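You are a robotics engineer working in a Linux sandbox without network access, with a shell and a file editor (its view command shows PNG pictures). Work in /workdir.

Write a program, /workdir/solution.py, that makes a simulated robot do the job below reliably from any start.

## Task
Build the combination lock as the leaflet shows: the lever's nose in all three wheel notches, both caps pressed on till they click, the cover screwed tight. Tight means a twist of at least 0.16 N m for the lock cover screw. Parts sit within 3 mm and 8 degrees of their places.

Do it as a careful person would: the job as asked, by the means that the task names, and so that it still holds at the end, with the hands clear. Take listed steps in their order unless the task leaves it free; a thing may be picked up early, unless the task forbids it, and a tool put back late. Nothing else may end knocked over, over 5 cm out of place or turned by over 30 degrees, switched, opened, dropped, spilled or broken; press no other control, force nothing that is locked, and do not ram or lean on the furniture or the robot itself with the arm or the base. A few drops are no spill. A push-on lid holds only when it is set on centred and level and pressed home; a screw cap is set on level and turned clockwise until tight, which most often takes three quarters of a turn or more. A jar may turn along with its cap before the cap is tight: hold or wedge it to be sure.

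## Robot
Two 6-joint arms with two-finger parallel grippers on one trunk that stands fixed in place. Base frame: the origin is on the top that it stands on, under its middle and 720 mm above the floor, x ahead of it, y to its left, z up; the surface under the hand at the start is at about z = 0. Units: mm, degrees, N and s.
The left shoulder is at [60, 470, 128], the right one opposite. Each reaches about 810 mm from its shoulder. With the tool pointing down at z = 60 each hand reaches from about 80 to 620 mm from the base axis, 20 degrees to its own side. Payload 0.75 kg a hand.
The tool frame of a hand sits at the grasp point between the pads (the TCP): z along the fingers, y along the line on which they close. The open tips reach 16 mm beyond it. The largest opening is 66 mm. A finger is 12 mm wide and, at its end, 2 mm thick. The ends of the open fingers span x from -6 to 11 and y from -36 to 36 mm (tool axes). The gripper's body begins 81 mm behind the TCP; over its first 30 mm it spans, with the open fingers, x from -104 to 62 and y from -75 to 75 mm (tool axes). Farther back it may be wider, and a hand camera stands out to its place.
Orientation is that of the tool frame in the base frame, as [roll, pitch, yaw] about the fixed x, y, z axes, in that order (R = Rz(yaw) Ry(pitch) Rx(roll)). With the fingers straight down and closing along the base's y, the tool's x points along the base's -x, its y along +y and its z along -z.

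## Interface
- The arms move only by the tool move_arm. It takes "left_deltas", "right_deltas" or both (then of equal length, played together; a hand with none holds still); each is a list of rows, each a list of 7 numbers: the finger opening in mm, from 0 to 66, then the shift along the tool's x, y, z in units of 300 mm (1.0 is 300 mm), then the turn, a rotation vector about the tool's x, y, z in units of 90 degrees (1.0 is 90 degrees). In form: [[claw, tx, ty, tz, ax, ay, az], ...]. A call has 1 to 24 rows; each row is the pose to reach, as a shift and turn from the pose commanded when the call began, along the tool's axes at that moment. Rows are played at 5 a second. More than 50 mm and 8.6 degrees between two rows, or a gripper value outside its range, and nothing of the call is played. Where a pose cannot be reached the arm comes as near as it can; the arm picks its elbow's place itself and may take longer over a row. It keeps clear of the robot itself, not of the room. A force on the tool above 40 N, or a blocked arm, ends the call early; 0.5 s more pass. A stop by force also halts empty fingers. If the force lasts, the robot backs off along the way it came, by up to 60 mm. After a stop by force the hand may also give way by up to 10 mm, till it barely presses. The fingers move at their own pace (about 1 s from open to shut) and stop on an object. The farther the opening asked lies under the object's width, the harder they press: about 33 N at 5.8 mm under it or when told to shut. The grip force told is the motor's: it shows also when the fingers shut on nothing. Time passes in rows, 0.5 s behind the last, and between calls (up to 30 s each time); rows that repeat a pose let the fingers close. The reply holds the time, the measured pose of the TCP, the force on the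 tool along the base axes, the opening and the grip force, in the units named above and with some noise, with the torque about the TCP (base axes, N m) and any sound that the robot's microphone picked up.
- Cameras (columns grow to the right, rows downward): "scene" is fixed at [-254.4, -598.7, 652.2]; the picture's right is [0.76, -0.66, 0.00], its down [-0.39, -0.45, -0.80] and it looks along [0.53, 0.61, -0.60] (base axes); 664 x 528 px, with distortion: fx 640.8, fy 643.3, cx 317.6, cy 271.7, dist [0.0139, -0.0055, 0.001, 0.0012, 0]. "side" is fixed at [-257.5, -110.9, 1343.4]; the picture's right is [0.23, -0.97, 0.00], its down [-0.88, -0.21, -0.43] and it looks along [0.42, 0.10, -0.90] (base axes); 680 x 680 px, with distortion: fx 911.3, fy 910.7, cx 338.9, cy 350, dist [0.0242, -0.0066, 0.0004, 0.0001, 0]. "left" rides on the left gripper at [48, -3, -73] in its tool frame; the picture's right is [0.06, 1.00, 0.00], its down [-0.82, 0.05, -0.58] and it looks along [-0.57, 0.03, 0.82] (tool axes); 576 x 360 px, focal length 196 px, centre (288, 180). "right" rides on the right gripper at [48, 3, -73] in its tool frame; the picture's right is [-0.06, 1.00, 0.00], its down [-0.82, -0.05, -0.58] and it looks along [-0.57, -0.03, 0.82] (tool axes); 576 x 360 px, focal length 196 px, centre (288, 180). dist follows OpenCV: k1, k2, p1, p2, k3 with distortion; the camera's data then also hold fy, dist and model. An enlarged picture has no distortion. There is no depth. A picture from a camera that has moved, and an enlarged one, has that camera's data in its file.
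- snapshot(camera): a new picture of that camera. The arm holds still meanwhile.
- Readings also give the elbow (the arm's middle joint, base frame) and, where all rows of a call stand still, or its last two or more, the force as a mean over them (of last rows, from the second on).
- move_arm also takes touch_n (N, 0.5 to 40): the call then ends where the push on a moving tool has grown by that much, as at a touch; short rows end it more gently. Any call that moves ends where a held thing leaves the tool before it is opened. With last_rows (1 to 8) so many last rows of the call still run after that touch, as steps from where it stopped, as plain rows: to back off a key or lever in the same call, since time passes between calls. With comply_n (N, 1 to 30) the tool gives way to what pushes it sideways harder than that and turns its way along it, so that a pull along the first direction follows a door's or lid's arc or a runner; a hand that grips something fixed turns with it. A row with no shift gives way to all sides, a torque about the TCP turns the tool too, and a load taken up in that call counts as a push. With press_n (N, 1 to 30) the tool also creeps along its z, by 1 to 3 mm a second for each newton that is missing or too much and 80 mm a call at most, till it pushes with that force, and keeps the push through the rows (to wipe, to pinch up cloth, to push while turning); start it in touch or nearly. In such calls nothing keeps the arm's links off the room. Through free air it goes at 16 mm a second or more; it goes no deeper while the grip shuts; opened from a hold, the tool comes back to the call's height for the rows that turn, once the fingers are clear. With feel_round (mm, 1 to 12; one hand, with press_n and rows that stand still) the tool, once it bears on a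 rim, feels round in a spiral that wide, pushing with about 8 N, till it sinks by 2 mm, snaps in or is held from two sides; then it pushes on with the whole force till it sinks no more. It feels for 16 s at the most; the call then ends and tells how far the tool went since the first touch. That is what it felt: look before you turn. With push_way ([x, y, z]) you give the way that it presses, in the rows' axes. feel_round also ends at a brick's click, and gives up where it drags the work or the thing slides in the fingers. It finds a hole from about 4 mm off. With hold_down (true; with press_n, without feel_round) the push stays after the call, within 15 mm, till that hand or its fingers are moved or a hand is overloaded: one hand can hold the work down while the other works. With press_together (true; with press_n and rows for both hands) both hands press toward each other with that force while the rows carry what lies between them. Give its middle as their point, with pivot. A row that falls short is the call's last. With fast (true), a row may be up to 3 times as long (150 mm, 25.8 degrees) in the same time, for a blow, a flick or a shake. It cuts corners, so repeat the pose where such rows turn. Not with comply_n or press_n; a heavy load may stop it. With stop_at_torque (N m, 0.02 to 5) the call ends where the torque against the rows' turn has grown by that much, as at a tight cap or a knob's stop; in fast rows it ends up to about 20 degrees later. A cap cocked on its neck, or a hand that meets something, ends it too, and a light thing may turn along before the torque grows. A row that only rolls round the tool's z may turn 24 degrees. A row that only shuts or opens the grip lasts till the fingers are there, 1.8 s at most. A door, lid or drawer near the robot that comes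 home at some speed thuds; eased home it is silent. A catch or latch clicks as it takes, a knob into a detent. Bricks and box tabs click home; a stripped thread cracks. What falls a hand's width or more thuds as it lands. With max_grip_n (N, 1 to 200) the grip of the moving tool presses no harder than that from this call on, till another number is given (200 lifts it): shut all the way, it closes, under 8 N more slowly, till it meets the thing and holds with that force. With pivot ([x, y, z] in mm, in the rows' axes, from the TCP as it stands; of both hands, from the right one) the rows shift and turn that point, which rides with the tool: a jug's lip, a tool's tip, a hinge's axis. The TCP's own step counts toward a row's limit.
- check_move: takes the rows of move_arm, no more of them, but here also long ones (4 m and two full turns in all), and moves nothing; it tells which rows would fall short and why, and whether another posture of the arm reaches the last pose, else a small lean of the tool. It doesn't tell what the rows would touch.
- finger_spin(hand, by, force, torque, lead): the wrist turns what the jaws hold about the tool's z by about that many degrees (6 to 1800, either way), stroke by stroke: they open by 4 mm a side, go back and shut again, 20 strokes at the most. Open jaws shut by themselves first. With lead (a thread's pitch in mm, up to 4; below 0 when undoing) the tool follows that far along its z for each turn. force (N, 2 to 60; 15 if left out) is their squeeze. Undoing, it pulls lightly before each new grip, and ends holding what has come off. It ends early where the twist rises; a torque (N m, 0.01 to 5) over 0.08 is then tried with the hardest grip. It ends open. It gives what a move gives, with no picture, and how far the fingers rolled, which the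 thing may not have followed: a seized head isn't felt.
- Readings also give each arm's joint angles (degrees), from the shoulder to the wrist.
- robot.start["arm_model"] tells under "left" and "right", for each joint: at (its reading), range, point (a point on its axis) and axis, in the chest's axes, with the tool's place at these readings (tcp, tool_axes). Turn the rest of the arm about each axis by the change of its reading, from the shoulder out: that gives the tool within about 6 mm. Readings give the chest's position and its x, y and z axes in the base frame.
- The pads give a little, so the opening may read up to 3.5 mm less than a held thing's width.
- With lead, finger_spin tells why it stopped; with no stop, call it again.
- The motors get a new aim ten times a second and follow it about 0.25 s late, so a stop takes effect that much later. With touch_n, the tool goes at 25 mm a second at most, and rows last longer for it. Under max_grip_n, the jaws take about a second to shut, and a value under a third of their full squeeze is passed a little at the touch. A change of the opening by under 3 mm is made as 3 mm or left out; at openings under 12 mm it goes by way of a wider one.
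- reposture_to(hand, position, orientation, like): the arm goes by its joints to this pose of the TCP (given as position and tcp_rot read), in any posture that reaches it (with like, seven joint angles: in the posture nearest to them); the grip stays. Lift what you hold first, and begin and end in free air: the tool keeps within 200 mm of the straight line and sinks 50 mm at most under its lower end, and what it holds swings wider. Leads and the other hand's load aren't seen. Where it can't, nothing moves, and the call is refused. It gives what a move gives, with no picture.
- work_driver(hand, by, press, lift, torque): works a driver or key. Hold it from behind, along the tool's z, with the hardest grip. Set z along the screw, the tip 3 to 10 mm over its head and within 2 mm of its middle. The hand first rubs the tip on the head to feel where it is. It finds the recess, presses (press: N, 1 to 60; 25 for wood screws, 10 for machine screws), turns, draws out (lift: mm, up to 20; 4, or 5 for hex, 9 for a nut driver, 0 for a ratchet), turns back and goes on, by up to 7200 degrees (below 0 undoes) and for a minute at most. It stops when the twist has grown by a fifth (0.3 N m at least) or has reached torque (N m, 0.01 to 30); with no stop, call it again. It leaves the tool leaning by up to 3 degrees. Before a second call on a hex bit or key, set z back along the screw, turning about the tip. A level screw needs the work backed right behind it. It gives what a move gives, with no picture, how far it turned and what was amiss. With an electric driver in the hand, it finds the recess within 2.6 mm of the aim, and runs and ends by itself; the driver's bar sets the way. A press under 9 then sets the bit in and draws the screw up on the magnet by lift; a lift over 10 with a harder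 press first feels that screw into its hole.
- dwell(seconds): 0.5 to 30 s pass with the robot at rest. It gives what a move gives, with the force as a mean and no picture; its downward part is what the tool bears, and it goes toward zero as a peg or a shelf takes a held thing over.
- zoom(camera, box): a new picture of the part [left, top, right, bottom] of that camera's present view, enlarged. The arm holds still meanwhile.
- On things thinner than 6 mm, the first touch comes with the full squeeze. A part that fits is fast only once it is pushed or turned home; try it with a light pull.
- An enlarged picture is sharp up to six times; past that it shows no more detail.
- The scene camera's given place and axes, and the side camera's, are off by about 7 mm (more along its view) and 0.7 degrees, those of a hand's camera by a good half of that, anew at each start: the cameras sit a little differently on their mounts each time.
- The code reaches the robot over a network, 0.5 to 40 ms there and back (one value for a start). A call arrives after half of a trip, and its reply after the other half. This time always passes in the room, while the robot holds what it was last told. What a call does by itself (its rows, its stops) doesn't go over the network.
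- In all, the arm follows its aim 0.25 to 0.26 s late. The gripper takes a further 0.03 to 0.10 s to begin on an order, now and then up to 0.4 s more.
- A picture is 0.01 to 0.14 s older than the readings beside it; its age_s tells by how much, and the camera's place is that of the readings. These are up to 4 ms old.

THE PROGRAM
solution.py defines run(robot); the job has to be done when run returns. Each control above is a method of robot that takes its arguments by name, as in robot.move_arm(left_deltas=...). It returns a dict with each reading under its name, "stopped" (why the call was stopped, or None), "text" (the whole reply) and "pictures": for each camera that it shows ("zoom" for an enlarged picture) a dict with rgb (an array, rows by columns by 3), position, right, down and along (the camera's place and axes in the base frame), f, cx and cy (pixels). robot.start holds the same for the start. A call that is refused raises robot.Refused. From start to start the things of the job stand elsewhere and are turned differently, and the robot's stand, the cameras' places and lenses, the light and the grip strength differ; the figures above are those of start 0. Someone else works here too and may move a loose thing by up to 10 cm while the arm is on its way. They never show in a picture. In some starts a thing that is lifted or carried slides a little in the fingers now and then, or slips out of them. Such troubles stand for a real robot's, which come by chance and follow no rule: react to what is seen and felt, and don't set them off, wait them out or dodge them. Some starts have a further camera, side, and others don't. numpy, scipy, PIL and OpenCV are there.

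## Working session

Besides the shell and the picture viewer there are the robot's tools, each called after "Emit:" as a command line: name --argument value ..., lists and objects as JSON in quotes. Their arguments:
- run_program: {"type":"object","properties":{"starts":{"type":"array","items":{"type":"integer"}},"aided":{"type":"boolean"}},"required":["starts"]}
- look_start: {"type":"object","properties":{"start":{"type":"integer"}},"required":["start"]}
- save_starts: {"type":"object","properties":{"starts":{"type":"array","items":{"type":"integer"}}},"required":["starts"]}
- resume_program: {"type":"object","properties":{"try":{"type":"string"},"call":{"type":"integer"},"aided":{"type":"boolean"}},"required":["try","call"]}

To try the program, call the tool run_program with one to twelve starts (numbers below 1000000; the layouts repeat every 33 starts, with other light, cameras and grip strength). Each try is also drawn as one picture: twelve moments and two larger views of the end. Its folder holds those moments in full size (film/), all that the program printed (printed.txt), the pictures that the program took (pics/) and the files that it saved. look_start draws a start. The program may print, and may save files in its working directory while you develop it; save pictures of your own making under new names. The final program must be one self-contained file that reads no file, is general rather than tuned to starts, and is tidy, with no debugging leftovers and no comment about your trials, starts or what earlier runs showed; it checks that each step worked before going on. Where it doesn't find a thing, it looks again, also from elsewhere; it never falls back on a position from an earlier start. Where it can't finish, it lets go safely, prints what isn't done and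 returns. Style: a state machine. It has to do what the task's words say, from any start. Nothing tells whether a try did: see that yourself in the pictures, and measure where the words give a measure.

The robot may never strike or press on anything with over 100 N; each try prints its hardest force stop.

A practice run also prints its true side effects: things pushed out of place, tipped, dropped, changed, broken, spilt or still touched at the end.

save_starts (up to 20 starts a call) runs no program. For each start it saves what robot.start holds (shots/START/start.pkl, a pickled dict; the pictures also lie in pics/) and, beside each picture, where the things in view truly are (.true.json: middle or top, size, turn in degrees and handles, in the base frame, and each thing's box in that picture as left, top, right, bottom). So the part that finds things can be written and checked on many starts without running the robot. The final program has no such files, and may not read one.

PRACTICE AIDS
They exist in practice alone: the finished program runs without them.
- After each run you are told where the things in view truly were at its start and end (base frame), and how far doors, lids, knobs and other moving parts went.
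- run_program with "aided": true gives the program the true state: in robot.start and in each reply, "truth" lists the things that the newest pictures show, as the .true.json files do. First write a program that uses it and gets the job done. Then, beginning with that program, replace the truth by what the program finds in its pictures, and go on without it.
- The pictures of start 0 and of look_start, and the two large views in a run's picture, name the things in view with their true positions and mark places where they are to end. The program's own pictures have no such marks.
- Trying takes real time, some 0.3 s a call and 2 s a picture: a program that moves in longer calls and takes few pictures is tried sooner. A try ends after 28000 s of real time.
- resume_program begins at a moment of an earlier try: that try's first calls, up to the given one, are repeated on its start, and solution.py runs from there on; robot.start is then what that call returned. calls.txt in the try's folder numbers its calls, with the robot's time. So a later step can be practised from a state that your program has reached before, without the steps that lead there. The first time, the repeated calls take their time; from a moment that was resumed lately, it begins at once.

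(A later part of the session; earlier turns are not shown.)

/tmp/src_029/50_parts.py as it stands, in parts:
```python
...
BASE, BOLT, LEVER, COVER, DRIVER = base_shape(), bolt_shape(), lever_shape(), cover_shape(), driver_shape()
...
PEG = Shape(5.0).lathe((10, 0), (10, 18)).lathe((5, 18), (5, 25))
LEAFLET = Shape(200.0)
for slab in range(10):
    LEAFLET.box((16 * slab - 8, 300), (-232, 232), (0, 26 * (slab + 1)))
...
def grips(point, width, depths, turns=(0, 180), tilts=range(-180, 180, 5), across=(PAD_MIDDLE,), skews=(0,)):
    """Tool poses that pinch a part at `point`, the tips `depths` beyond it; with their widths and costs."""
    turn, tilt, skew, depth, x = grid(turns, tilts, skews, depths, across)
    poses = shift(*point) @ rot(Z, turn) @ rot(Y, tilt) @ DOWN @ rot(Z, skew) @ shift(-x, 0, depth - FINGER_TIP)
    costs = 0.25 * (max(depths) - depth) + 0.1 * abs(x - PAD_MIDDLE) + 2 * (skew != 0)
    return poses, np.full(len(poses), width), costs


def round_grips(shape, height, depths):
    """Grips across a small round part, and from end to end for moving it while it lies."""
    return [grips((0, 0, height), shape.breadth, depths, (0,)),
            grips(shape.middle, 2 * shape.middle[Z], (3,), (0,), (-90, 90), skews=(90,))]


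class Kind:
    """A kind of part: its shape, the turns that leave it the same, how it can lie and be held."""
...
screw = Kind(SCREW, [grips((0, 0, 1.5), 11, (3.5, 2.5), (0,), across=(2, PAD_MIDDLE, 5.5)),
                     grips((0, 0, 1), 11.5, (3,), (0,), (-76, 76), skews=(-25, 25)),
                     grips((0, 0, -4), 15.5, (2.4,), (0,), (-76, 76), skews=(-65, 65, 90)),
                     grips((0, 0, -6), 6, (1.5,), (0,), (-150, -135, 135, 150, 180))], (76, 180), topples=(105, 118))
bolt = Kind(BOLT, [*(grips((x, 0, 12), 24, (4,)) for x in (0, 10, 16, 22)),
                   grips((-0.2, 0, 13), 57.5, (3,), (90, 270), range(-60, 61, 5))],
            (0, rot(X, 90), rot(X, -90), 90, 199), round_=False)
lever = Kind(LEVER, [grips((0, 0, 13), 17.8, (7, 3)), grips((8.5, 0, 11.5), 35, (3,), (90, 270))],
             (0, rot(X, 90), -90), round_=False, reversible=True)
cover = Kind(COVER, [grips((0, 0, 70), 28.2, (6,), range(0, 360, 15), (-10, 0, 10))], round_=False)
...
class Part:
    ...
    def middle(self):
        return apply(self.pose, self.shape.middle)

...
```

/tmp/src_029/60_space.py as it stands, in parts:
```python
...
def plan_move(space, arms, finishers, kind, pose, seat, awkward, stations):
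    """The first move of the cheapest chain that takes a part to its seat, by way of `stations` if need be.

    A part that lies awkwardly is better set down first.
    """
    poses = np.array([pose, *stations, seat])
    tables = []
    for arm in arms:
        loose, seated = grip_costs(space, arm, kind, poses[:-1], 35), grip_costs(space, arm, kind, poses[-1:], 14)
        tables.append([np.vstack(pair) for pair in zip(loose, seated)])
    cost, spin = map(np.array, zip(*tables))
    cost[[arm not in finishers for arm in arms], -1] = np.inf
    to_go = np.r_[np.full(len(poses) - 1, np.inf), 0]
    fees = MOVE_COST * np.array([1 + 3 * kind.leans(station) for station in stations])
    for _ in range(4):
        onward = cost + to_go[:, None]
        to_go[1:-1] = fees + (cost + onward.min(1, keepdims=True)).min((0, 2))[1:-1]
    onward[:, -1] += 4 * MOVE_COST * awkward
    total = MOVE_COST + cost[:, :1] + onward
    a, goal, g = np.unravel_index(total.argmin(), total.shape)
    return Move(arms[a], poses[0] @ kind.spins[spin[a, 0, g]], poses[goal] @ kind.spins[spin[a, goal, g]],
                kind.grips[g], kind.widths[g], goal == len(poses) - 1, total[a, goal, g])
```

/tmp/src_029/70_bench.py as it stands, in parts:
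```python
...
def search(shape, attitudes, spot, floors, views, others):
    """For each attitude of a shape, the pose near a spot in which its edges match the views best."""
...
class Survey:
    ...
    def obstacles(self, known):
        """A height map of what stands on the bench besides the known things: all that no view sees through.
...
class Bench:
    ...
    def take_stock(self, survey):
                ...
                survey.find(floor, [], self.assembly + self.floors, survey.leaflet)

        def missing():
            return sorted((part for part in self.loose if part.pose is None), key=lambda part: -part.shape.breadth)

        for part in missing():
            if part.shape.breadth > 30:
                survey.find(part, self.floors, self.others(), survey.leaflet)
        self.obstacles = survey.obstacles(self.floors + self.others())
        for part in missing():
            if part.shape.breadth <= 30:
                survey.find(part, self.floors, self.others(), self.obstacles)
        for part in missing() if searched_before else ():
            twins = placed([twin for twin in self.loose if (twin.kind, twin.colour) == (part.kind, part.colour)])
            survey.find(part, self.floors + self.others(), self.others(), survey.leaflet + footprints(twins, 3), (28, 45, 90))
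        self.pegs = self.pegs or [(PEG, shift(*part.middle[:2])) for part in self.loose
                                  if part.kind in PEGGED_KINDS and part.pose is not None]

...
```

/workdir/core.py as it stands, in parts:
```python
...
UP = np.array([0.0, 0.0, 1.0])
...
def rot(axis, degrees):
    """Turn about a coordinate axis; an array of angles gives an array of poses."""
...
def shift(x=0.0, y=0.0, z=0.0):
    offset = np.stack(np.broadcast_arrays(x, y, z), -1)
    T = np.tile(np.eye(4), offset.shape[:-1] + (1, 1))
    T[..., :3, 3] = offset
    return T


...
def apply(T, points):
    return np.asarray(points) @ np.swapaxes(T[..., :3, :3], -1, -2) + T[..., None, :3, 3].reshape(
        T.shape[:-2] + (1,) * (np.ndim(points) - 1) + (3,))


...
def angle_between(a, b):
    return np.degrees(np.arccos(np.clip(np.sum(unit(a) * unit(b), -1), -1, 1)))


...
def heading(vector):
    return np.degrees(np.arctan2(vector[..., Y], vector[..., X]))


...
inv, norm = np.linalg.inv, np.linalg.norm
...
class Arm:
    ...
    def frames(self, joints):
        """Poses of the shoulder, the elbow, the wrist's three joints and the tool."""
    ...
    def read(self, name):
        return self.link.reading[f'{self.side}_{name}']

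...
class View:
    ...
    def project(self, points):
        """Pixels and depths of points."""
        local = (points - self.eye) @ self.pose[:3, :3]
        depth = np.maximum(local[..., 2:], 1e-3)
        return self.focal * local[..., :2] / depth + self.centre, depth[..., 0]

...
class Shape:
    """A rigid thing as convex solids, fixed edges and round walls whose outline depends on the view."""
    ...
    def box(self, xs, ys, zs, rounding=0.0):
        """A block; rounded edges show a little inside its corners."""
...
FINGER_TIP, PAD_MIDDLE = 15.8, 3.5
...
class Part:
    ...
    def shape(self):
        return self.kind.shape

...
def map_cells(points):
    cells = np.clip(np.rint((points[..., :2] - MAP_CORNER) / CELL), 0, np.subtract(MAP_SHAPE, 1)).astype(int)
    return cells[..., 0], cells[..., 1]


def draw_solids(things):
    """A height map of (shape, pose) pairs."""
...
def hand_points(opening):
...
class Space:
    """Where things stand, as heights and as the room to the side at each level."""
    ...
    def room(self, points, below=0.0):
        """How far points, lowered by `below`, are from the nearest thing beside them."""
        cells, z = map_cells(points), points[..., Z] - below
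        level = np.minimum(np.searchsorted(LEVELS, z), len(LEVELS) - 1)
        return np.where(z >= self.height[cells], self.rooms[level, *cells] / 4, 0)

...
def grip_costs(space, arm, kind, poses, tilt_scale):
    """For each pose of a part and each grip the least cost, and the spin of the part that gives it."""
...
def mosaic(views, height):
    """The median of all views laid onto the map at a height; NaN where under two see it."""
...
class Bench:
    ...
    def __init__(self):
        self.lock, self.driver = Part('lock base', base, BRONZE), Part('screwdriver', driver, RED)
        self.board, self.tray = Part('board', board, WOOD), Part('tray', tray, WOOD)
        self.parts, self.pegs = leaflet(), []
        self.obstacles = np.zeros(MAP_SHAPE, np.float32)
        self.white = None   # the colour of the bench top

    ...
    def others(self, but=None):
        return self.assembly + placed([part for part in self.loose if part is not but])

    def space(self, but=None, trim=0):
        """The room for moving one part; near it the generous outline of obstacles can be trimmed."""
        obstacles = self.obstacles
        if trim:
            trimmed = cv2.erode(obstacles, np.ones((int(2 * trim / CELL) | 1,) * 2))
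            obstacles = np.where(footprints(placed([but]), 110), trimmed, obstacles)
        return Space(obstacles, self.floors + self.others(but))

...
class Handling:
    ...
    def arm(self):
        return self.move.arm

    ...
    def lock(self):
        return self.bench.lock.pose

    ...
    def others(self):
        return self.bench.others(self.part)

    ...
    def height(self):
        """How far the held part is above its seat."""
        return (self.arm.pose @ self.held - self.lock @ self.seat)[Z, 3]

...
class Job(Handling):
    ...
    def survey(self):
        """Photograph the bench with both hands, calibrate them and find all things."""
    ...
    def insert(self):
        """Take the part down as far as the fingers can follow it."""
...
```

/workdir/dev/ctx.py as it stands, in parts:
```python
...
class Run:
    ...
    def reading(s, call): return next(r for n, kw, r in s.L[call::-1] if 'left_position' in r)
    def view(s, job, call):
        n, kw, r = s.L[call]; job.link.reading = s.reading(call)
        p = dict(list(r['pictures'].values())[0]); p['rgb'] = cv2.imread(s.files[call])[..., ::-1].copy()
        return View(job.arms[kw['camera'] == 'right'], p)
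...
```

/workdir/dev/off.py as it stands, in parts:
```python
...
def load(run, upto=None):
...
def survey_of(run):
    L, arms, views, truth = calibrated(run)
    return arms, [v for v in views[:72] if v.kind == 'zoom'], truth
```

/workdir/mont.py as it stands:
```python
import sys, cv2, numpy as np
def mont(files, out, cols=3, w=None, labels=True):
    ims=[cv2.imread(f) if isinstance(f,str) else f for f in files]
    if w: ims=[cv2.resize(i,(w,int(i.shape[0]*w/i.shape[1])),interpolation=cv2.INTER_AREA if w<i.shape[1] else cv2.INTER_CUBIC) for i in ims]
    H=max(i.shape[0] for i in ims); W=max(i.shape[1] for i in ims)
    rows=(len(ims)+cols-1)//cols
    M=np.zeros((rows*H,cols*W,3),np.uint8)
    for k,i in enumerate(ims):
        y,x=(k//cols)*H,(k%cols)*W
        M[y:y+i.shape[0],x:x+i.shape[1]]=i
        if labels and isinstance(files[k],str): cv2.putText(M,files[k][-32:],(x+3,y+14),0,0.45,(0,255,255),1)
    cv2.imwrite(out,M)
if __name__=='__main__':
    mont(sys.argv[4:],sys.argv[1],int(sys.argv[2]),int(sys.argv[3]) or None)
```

View /tmp/m.png

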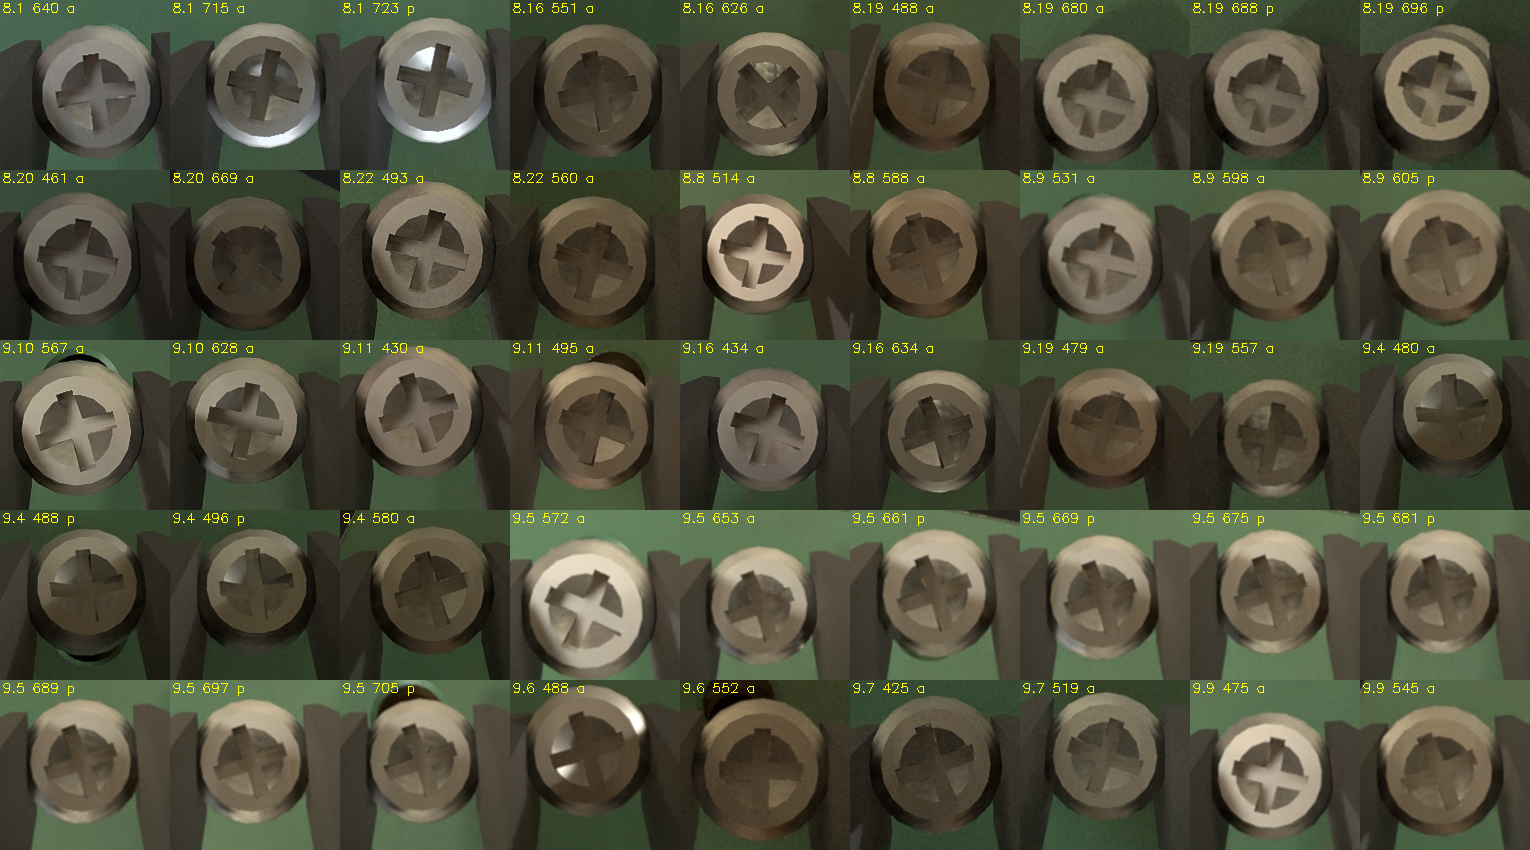

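```bash
cd /workdir && cat > /tmp/a8.py <<'E'
from dev.ctx import *
R=Run('029_start16'); job=R.job(509); print([s for s in R.states if 480<s<520])
print(job.part.leads)
for c in range(508,514):
    n,kw,r=R.L[c]; print(c,n,[ (k,len(v)) for k,v in kw.items() if 'deltas' in k],r.get('right_position'),r.get('right_tcp_rot'),r.get('right_joint angles'),r.get('right_elbow'),r.get('right_wrist_force'),r.get('left_position'))
print(R.L[512][2]['text'][:700])
job.link.reading=R.reading(512); a=job.arms[1]
sp=job.bench.space(); H=np.clip(sp.height,0,160)*1.55; im=cv2.cvtColor(H.astype('uint8'),cv2.COLOR_GRAY2BGR)
P=apply(a.pose,hand_points(66)); print('lowest',P[:,2].min(),P[np.argsort(P[:,2]-sp.height[map_cells(P)])[:3]])
for p in P: im[map_cells(p)]=(0,0,255)
for f in a.frames(a.joints)[:2]: cv2.circle(im,tuple(int(x) for x in map_cells(f[:3,3])[::-1]),5,(0,255,0),2); print(f[:3,3])
cv2.imwrite('/tmp/h.png',im[::-1,::-1])
E
./py -W ignore /tmp/a8.py; ls runs/029_start16/film | head -20; python3 mont.py /tmp/m.jpg 2 800 /tmp/h.png runs/029_start16/pics/000_scene.png
```

```text
[484, 486, 494, 501, 509, 512]
[array([ 242.  , -458.25]), array([ 290.44, -443.91])]
508 move_arm [('left_deltas', 15)] [382.3, -362.4, 229.7] [178.1, 1.7, -154.9] [17.2, -4.6, 0.0, 95.2, 2.1, 88.1, -8.0] [93.0, -460.0, 432.0] [4.0, 1.0, 0.8] [421.8, 83.9, 101.3]
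509 zoom [] None None None None None None
510 move_arm [('left_deltas', 24)] [381.7, -362.2, 230.0] [178.1, 1.7, -154.8] [17.3, -4.8, 0.0, 95.3, 2.1, 88.2, -8.1] [93.0, -460.0, 432.0] [3.0, 0.1, 0.4] [377.9, 375.0, 228.9]
511 move_arm [('left_deltas', 1)] [381.7, -362.2, 230.0] [178.1, 1.7, -154.8] [17.3, -4.8, 0.0, 95.3, 2.1, 88.2, -8.1] [93.0, -460.0, 432.0] [1.8, 0.4, 1.8] [377.8, 375.1, 228.8]
512 move_arm [('right_deltas', 10)] [278.1, -391.5, 129.9] [-154.8, -12.6, -170.5] [34.8, -6.7, 0.0, 121.7, -17.5, 87.4, 26.7] [80.0, -456.0, 433.1] [-2.0, -3.3, 3.0] [377.6, 375.2, 228.8]
513 move_arm [('left_deltas', 2)] [278.1, -391.5, 130.0] [-154.8, -12.6, -170.5] [34.8, -6.7, 0.0, 121.7, -17.5, 87.4, 26.7] [80.0, -456.0, 433.1] [1.1, 0.2, 4.6] [377.4, 374.0, 228.5]
t: 1007.1
left_position: [377.6, 375.2, 228.8]
left_tcp_rot: [-178.7, -0.8, 154.6]
left_wrist_force: [0.2, 1.6, 0.2]
left_torque: [-0.08, 0.06, -0.02]
left_grip_width: 66.0
left_grip_force: 0.3
left_joint angles: [15.9, -4.7, 0.0, 95.3, 1.2, 90.4, -9.5]
left_elbow: [94.1, 460.0, 431.9]
right_position: [278.1, -391.5, 129.9]
right_tcp_rot: [-154.8, -12.6, -170.5]
right_wrist_force: [-2.0, -3.3, 3.0]
right_torque: [0.12, 0.02, 0.09]
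right_grip_width: 65.6
right_grip_force: 0.0
right_joint angles: [34.8, -6.7, 0.0, 121.7, -17.5, 87.4, 26.7]
right_elbow: [80.0, -456.0, 433.1]
right joints allow a turn about the tool's z of: [140.0, -200.0]
chest position: [-0.0, -0.1, 128.1]
chest axes: [[1.0, 0
lowest 103.87064322116976 [[ 395.09 -307.68  168.93]
 [ 375.23 -311.06  173.55]
 [ 400.45 -325.88  178.68]]
[  80.13 -454.5   433.57]
[ 302.58 -299.41  305.26]
00_0s.png
01_56s.png
02_96s.png
03_164s.png
04_260s.png
05_409s.png
06_572s.png
07_830s.png
08_990s.png
09_1225s.png
10_1433s.png
11_1695s.png
```

View /tmp/m.jpg

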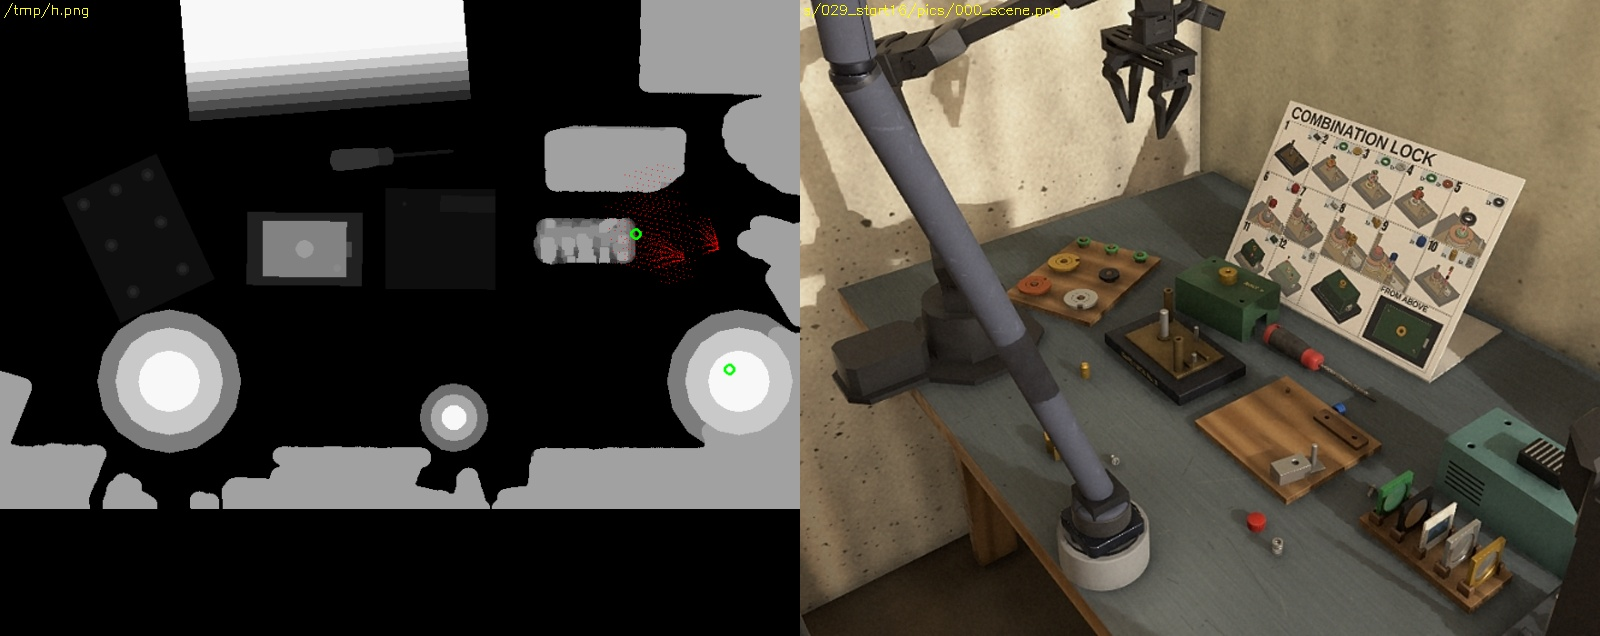

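```bash
cd /workdir && cat dev/det.py | cut -c1-220; grep -n "^def \|^RUNS" dev/off.py | cut -c1-200; cat > /tmp/a9.py <<'E'
from dev.ctx import *
R=Run('029_start16'); job=R.job(100)
vs=[R.view(job,c) for c in R.files if c<=95]
print(len(vs))
m=np.nan_to_num(mosaic(vs,5))[::-1,::-1,::-1]
near=sorted(vs,key=lambda v:norm(v.project(np.array([260,-440,50.]))[0]-v.size/np.array(2)) if v.project(np.array([260,-440,50.]))[1]>0 else 1e9)[:3]
cv2.imwrite('/tmp/h.png',np.clip(m*1.8,0,255))
for i,v in enumerate(near): cv2.imwrite(f'/tmp/n{i}.png',np.clip(v.rgb[...,::-1]*1.8,0,255))
E
./py -W ignore /tmp/a9.py; python3 mont.py /tmp/m.jpg 2 760 /tmp/h.png /tmp/n0.png /tmp/n1.png /tmp/n2.png
```

```text
"""offline detection test"""
from dev.off import *
import core
runs=RUNS[int(sys.argv[1])::2] if sys.argv[1] in '01' else sys.argv[1:]
for run in runs:
    arms,views,truth=survey_of(run); R=pickle.load(open(f'/tmp/ref_{run}.pkl','rb')); t0=time.time()
    S=Survey(views); B=Bench(); logs={}; line=[]
    core.note=lambda *a: logs.__setitem__(a[1],list(S.log))
    B.take_stock(S); B.pegs_=B.pegs; things=[B.lock,B.board,B.tray,B.driver]+B.parts
    for p in things:
        T=p.pose
        if T is None: line.append(f'{p.name}:NONE'); continue
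        refs=[v for k,v in R.items() if k.rstrip(' 123')==p.name.rstrip(' 123')]; e=''
        if refs:
            r=min(refs,key=lambda v:norm(apply(v[0],p.shape.middle)-p.middle)); d=norm(apply(r[0],p.shape.middle)-p.middle)
            a=angle_between(r[0][:3,2],p.pose[:3,2]) if p.kind.round else angle_between(r[0][:3,0],p.pose[:3,0])
            if p.kind is cover: a=abs(wrap(heading(T[:3,0])-r[4]['yaw']))
            if p.kind.round and r[4]['tilt'] in (0,180): a=abs(angle_between(T[:3,2],UP)-r[4]['tilt']); d=d*(d>3.5)
            if p.kind in (spring,spacer): a=min(a,180-a)
            if d>4 or a>6: e=f' !!d{d:.0f}a{a:.0f}t{angle_between(p.pose[:3,2],UP):.0f}'
        log=logs[p.name]; k=[i for i,l in enumerate(log) if l[3] is T][0]
        same=[q.middle for q in things if q.pose is not None and (q.kind is p.kind or p.kind is spring and q.kind is screw)]
        others=[l for l in log if min(norm(l[0]-m[:2]) for m in same)>14]
        rival=max([l[2] for l in others],default=0); sc=log[k][2]
        if k>5 or e or rival>.75*sc: line.append(f'{p.name[:3]}{p.name[-1]}#{k}/{len(log)} s{sc*100:.0f}'+(f'>{rival*100:.0f}' if others else '')+e)
    pickle.dump(({p.name:p.pose for p in things},B.obstacles,None),open(f'/tmp/det_{run}.pkl','wb'))
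    lz=fit(BASE,B.lock.pose,best_views(views,B.lock.middle,[],10),(2,2,5,1,1,1),3,others=B.others()[1:])
    print(run[4:],'%.0fs'%(time.time()-t0),'lock z %.1f free %.1f tilt %.2f s %.2f'%(B.lock.pose[2,3],lz.pose[2,3],angle_between(lz.pose[:3,2],UP),lz.score),' | '.join(line),flush=True)
6:def load(run, upto=None):
27:def calibrated(run):
37:def overlay(view, items, k=1, col=(0,255,0), crop=None):
48:def measure(make, par, pose, views, spread, reach=2, fixed=(), others=(), slack=.3, rounds=14, end=.2):
74:def use_cal(arms, views, run):
78:def tri(obs):
86:def crops(views, p, r=45, n=4, size=300):
96:def state_views(run, state):
108:RUNS = [f'026_start{s}' for s in (2, 4, 5, 6, 10, 12, 14, 15, 16, 17, 18, 21)] + [f'008_start{s}' for s in STARTS if s != 16]
109:def survey_of(run):
42[ WARN:0@2.161] global loadsave.cpp:1063 imwrite_ Unsupported depth image for selected encoder is fallbacked to CV_8U.
```

View /tmp/m.jpg

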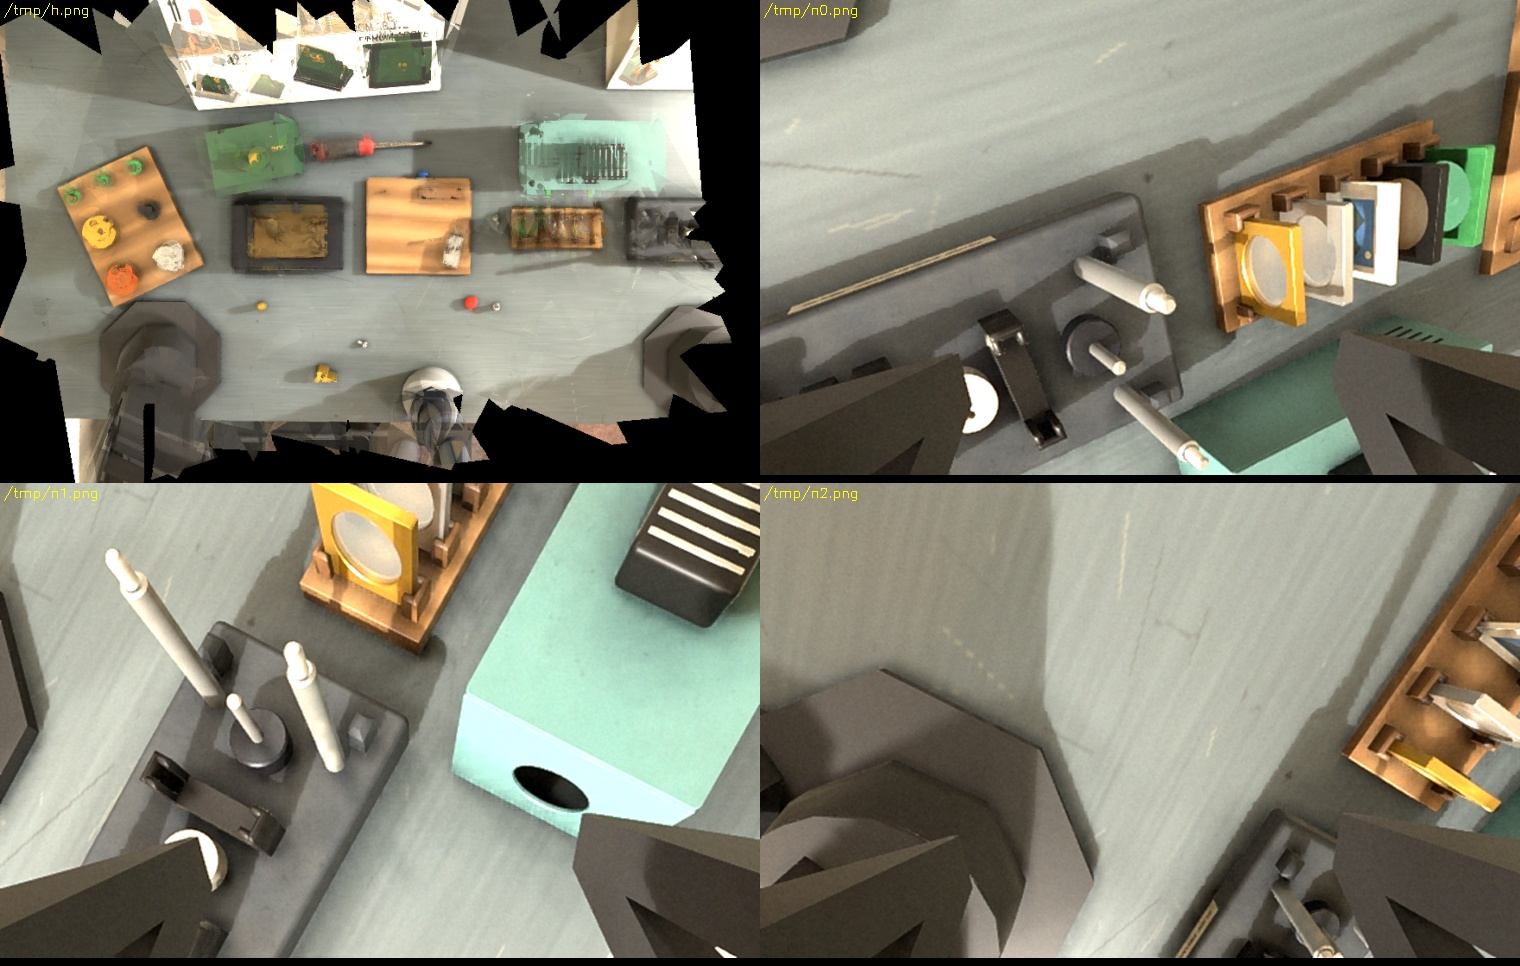

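```bash
cd /workdir && cat > /tmp/a10.py <<'E'
from dev.off import *
rows=[]
for run in RUNS:
    out,H,_=pickle.load(open(f'/tmp/det_{run}.pkl','rb')); L=out['lock base'][:2,3]; B=out['board'][:2,3]
    small={k:v[:2,3] for k,v in out.items() if v is not None and k not in('lock base','board','tray')}
    ymin=min(small,key=lambda k:small[k][1]); near=min(small,key=lambda k:norm(small[k]))
    rows.append((L[1],run,L,B-L,ymin,small[ymin]-L,near,small[near],H))
rows.sort(key=lambda r:-r[0]); tiles=[]
for r in rows: print(r[1][9:],r[2].round(),'board',r[3].round(),r[4],r[5].round(),'| near',r[6],r[7].round())
for r in rows[:12]:
    arms,views,truth=survey_of(r[1]); m=np.nan_to_num(mosaic(views,5)); m=np.clip(m*110/np.median(m[m>0]),0,255).astype('uint8')
    m[cv2.morphologyEx((r[8]>0).astype('uint8'),cv2.MORPH_GRADIENT,np.ones((3,3)))>0]=(255,0,0)
    c=map_cells(r[2]); m=np.pad(m,((300,300),(600,300),(0,0)))[c[0]+300-130:c[0]+300+170,c[1]+600-520:c[1]+600-100][::-1,::-1,::-1].copy()
    cv2.putText(m,r[1][9:],(5,20),0,.6,(0,255,255),2); tiles.append(m)
cv2.imwrite('/tmp/m.jpg',np.vstack([np.hstack(tiles[i:i+4]) for i in range(0,12,4)]))
E
./py -W ignore /tmp/a10.py
```

```text
16 [280. 270.] board [  15. -247.] screw 2 [  30. -382.] | near screw 1 [ 90. 117.]
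7 [276. 173.] board [  18. -247.] screw 2 [-139. -408.] | near bolt [ 89. -39.]
12 [276. 123.] board [  22. -240.] screw 1 [  47. -368.] | near bolt [118.  61.]
19 [283.  76.] board [   3. -235.] lever [ 153. -373.] | near lever cap [ 94. -21.]
2 [269.  74.] board [  28. -237.] lever [  91. -393.] | near bolt [  40. -107.]
11 [273.  74.] board [  18. -279.] post cap [ -48. -332.] | near lever [ 147. -150.]
3 [275.  73.] board [  18. -247.] lever [  -6. -340.] | near screw 2 [101. -12.]
1 [275.  73.] board [  29. -264.] screwdriver [ 172. -366.] | near screw 2 [125.  -5.]
22 [278.  73.] board [  33. -238.] screwdriver [ 154. -364.] | near plunger [124.  -8.]
14 [274.  73.] board [  21. -235.] post cap [  28. -376.] | near screw 2 [ 73. -15.]
0 [277.  73.] board [  18. -247.] bolt [-125. -396.] | near post cap [160.  56.]
18 [273.  73.] board [  17. -247.] lever [-104. -388.] | near bolt [146. -63.]
20 [281.  73.] board [  23. -262.] lever cap [  38. -379.] | near lever [171.  25.]
21 [279.  73.] board [  31. -235.] plunger [  22. -375.] | near lever [  84. -115.]
8 [223.  72.] board [  20. -247.] post cap [ -66. -388.] | near lever cap [ 25. -99.]
9 [283.  71.] board [  19. -256.] screw 2 [ -59. -409.] | near plunger [184.   8.]
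6 [278.  71.] board [   4. -230.] post cap [ 243. -370.] | near lever cap [121.  15.]
10 [276.  71.] board [   5. -242.] screw 2 [ -52. -422.] | near post cap [ 105. -126.]
17 [272.  70.] board [  28. -257.] screw 1 [ -48. -352.] | near lever cap [  68. -110.]
13 [277.  69.] board [  15. -232.] bolt [-150. -300.] | near lever [114. -13.]
5 [276.  69.] board [  15. -262.] screw 2 [  23. -384.] | near plunger [  72. -111.]
15 [280.  67.] board [  12. -247.] screwdriver [ 139. -328.] | near screw 2 [108.  -4.]
4 [284.  66.] board [ -25. -229.] spring [ 129. -395.] | near screw 1 [191.  57.]
```

View /tmp/m.jpg

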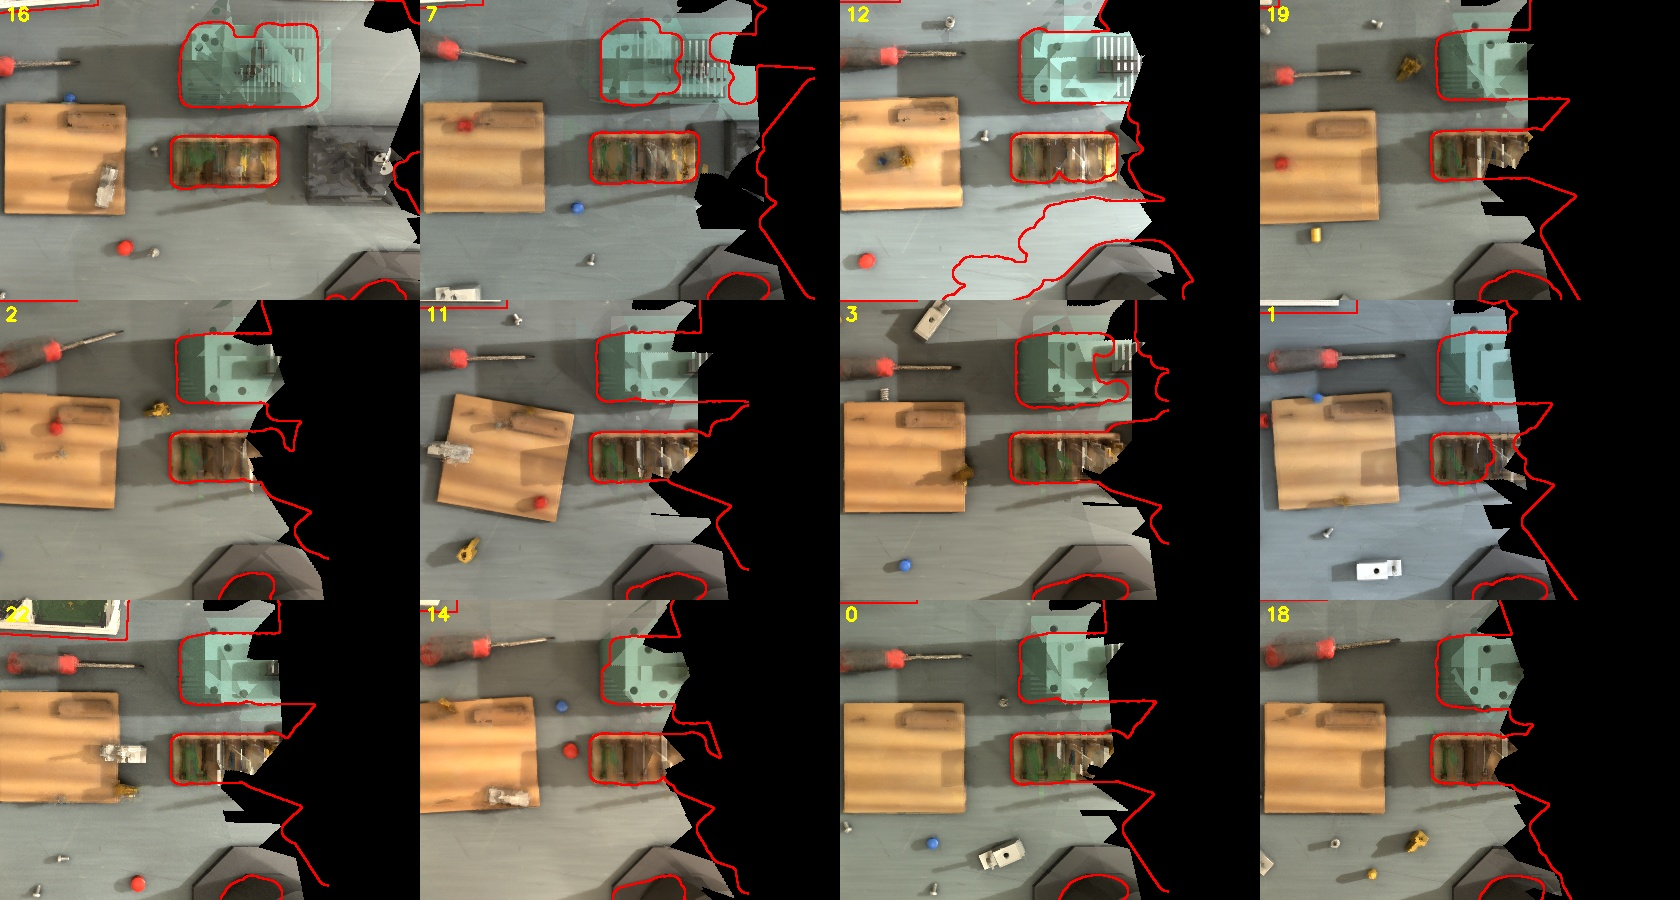

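```bash
cd /workdir && cat > dev/stress.py <<'E'
"""offline: which random placements of small parts have no grip at all"""
from dev.ctx import *
R=Run('029_start3'); job=R.job(100); B=job.bench; rng=np.random.default_rng(1)
for p in B.parts:
    if p.kind not in (cover,): p.pose=None
sp=B.space(); sp2=Space(cv2.erode(B.obstacles,np.ones((21,21))),B.floors+B.others()); L=B.lock.pose[:2,3]
floor=draw_solids(B.floors)
im=cv2.cvtColor((np.clip(sp.height,0,160)*1.0).astype('uint8'),cv2.COLOR_GRAY2BGR); ims=[]
N=int(sys.argv[1])
for name in sys.argv[2:]:
    kind=getattr(core,name); pic=im.copy(); bad=0; t0=time.time(); n=0; out=[]
    while n<N:
        if n%3==0: r,a=rng.uniform(72,130),rng.uniform(-85,85); spot=r*rot(Z,a)[:2,0]
        else: spot=np.array([rng.uniform(20,540),L[1]+rng.uniform(-425,60)])
        rest=kind.rests[0 if rng.random()<(.8 if kind is screw else .4) else rng.integers(len(kind.rests))]
        pose=shift(*spot,floor[map_cells(spot)]-.3)@rot(Z,rng.uniform(0,360))@rest
        pts=apply(pose,kind.shape.skin); pts[:,2]=pts[:,2].min()+2
        if norm(spot)<72 or np.ptp(sp.height[map_cells(pts)])>1 or sp.room(pts).min()<4: continue
        n+=1
        c=min(grip_costs(sp,a,kind,pose[None],35)[0].min() for a in job.arms)
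        if not np.isfinite(c): c=50+min(grip_costs(sp2,a,kind,pose[None],35)[0].min() for a in job.arms)
        ok=np.isfinite(c); bad+=not ok
        if not ok: out.append((*spot.round().astype(int).tolist(),int(angle_between(pose[:3,2],UP)),int(heading(pose[:3,2]))))
        cv2.circle(pic,tuple(int(x) for x in map_cells(spot)[::-1]),3,(0,0,255) if not ok else (0,255,255) if c>50 else (0,160,0),-1)
    print(name,bad,'of',N,'%.0fs'%(time.time()-t0),out[:14],flush=True)
    pic=pic[80:480,110:520][::-1,::-1].copy(); cv2.putText(pic,name,(5,390),0,.6,(255,255,0),2); ims.append(pic)
while len(ims)%4: ims.append(ims[0]*0)
cv2.imwrite('/tmp/m.png',np.vstack([np.hstack(ims[i:i+4]) for i in range(0,len(ims),4)]))
E
./py -W ignore dev/stress.py 300 screw post_cap lever_cap spring plunger bolt lever
```

```text
screw 17 of 300 28s [(45, 58, 76, -30), (503, 72, 76, -74), (34, 66, 76, 114), (504, 32, 76, -51), (457, -132, 76, 35), (516, 48, 76, -61), (400, -100, 76, 85), (501, 40, 76, -84), (365, -321, 76, -23), (63, -40, 76, -93), (90, -10, 76, -90), (13, 74, 76, 139), (394, -319, 76, 162), (27, 67, 76, 113)]
post_cap 1 of 300 41s [(495, 41, 0, 0)]
lever_cap 1 of 300 39s [(503, 70, 0, 0)]
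spring 3 of 300 99s [(361, 89, 90, -50), (514, 64, 0, 0), (351, 86, 0, 0)]
plunger 1 of 300 53s [(506, 50, 0, 0)]
bolt 28 of 300 7s [(22, -113, 90, -154), (49, -101, 90, 163), (82, -87, 90, -154), (95, -74, 90, -171), (80, 79, 90, -136), (36, -90, 90, -170), (62, -94, 90, 51), (388, -55, 90, 106), (102, -42, 90, -158), (345, -317, 90, 178), (56, -288, 90, -154), (12, -82, 0, 0), (174, -133, 90, 90), (30, -70, 161, 29)]
lever 9 of 300 10s [(65, 68, 90, -42), (508, 64, 90, -158), (91, 8, 90, 96), (361, -17, 90, -57), (15, -77, 0, 0), (18, -77, 90, -100), (29, -318, 90, -19), (21, -77, 0, 0), (61, 78, 90, -44)]
```

View /tmp/m.png

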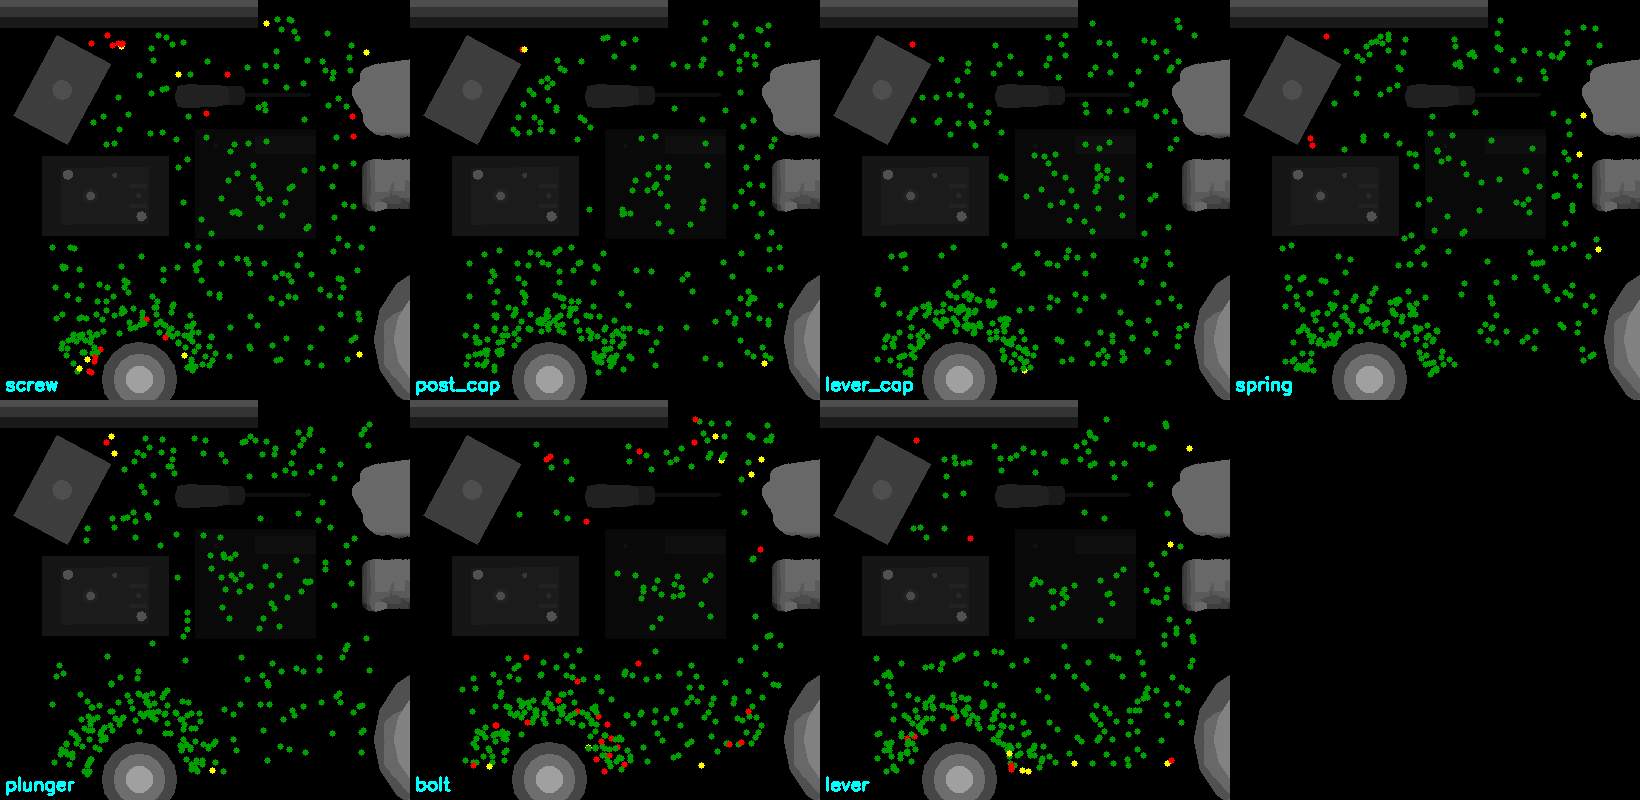

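```bash
cd /workdir
cat > /tmp/e1.py <<'E'
from dev.ed import sub, cut
sub('src/50_parts.py',
("""def round_grips(shape, height, depths):
    \"\"\"Grips across a small round part, and from end to end for moving it while it lies.\"\"\"
    return [grips((0, 0, height), shape.breadth, depths, (0,)),
            grips(shape.middle, 2 * shape.middle[Z], (3,), (0,), (-90, 90), skews=(90,))]
""",
"""def end_grips(point, length, tilts):
    \"\"\"Grips from the top to the bottom of a part, for moving it while it lies on its side.\"\"\"
    poses, widths, costs = grips((0, 0, 0), length, (3,), tilts=tilts)
    return shift(*point) @ rot(X, 90) @ poses, widths, costs + 2


def round_grips(shape, height, depths):
    return [grips((0, 0, height), shape.breadth, depths, (0,)), end_grips(shape.middle, 2 * shape.middle[Z], (0,))]
"""),
("""                     grips((0, 0, 1), 11.5, (3,), (0,), (-76, 76), skews=(-25, 25)),
                     grips((0, 0, -4), 15.5, (2.4,), (0,), (-76, 76), skews=(-65, 65, 90)),
""",
"""                     grips((0, 0, 1), 11.5, (3, 2), (0,), (*range(-106, -40, 15), *range(46, 110, 15)), skews=(-25, 25)),
                     grips((0, 0, -4), 15.5, (2.4, 1.6), (0,), (-76, 76), (0.5, PAD_MIDDLE, 7.2), (-65, 65, 90)),
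"""),
("""                   grips((-0.2, 0, 13), 57.5, (3,), (90, 270), range(-60, 61, 5))],
""",
"""                   grips((-0.2, 0, 13), 57.5, (3,), (90, 270), range(-130, 131, 5)),
                   end_grips((10, 0, 8.75), 17.5, range(0, 360, 15))],
"""),
("""lever = Kind(LEVER, [grips((0, 0, 13), 17.8, (7, 3)), grips((8.5, 0, 11.5), 35, (3,), (90, 270))],
""",
"""lever = Kind(LEVER, [grips((0, 0, 13), 17.8, (7, 3)), grips((8.5, 0, 11.5), 35, (3,), (90, 270)),
                     end_grips((0, 0, 11.5), 23, range(0, 360, 15))],
"""),
("""LEAFLET = Shape(200.0)
""","""NEIGHBOURS = Shape(200.0).box((490, 1200), (-70, 600), (0, 125))     # the next kit, some of it grey like the bench
LEAFLET = Shape(200.0)
"""))
sub('src/70_bench.py',
("""        self.obstacles = survey.obstacles(self.floors + self.others())
""","""        self.obstacles = np.maximum(survey.obstacles(self.floors + self.others()),
                                    draw_solids([(NEIGHBOURS, self.lock.pose)]))
"""))
sub('src/60_space.py',
("""    cost[[arm not in finishers for arm in arms], -1] = np.inf
""","""    for a, arm in enumerate(arms):     # the farther an arm stretches, the less finely it moves
        cost[a, -1] += (norm((seat[:3, 3] - arm.shoulder)[:2]) / 500) ** 4 if arm in finishers else np.inf
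"""))
E
python3 - <<'E'
import sys; sys.path.insert(0,'/workdir'); exec(open('/tmp/e1.py').read())
E
python3 build.py dev/log.py dev/h.py; ./py -W ignore dev/stress.py 300 screw bolt lever post_cap
cat > /tmp/a11.py <<'E'
from dev.ctx import *
import re
items=[]
for d in sorted(glob.glob('runs/028_*')+glob.glob('runs/029_*')):
    R=Run(d[5:]); part=None; 
    for n,l in R.notes:
        m=re.search(r'== (\w+) (.*?) call',l)
        if m: st,part=m.groups()
        if l.startswith('HELD') and part.startswith('screw'):
            job=R.job(min(k for k in R.states if k>=n) if 0 else n); v=R.view(job,n-1)
            if job.gripped is None or job.held is None: print('skip',d,n); continue
            v.gap=13; items.append((d[7:].replace('_start','.'),n,st,R.d,job.gripped))
pickle.dump(items,open('/tmp/held.pkl','wb')); print(len(items))
E
./py -W ignore /tmp/a11.py | tail -5; grep -n "def checkpoint" -A22 dev/h.py | cut -c1-200
```

```text
2300 lines
screw 4 of 300 35s [(503, 72, 76, -74), (504, 32, 76, -51), (516, 48, 76, -61), (502, 26, 76, -166)]
bolt 4 of 300 9s [(78, -1, 161, 111), (29, -93, 0, 0), (32, -77, 0, 0), (58, 58, 161, 145)]
lever 2 of 300 10s [(7, -72, 90, 93), (13, -73, 90, 96)]
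post_cap 2 of 300 40s [(351, 86, 0, 0), (506, 50, 0, 0)]
45
22:def checkpoint(job, state):
23-    n = len(LOG) - 1 + _OFF[0]
24-    note('==', state.__name__, job.part.name if job.part else '', 'call', n, 't', job.link.reading.get('t'), 'real %.0f cpu %.0f' % (time.time() - _T0, time.process_time()))
25-    if state.__name__ in ('plan', 'enter', 'inspect', 'run_down', 'hand_over', 'aim_driver', 'hand_back', 'clear', 'put_back'):
26-        keep = job.link.reading; job.link.reading = _strip(keep)
27-        with gzip.open(f'state_{n}.pkl', 'wb', 1) as f: _P(f).dump((job, state.__name__, n))
28-        job.link.reading = keep
29-    if state.__name__ == 'plan': save_log()
30-    if state.__name__ in ('survey', 'choose'): note('RSS', resource.getrusage(resource.RUSAGE_SELF).ru_maxrss // 1024)
31-    late = time.time() - _T0 > REAL_LIMIT and state.__name__ in ('choose', 'survey', 'plan')
32-    if os.path.exists('/workdir/STOP') or late or (len(job.troubles) >= TROUBLE_LIMIT and state.__name__ == 'survey'):
33-        note('WATCHDOG'); save_log(); return True
34-def note_trouble(state, trouble):
35-    note('TROUBLE', state.__name__, repr(trouble))
36-    if not isinstance(trouble, Trouble): note(traceback.format_exc())
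37-def load_job(path):
38-    with gzip.open('/workdir/runs/' + path) as f: return _U(f).load()
39-def run(robot):
40-    try:
41-        if RESUME:
42-            job, name, n = load_job(RESUME); _OFF[0] = n; job.link.robot = Logged(robot)
43-            if 'left_position' in robot.start: job.link.reading = robot.start
44-            job.space = job.bench.space(job.part); job.run(getattr(job, FIRST or name))
```

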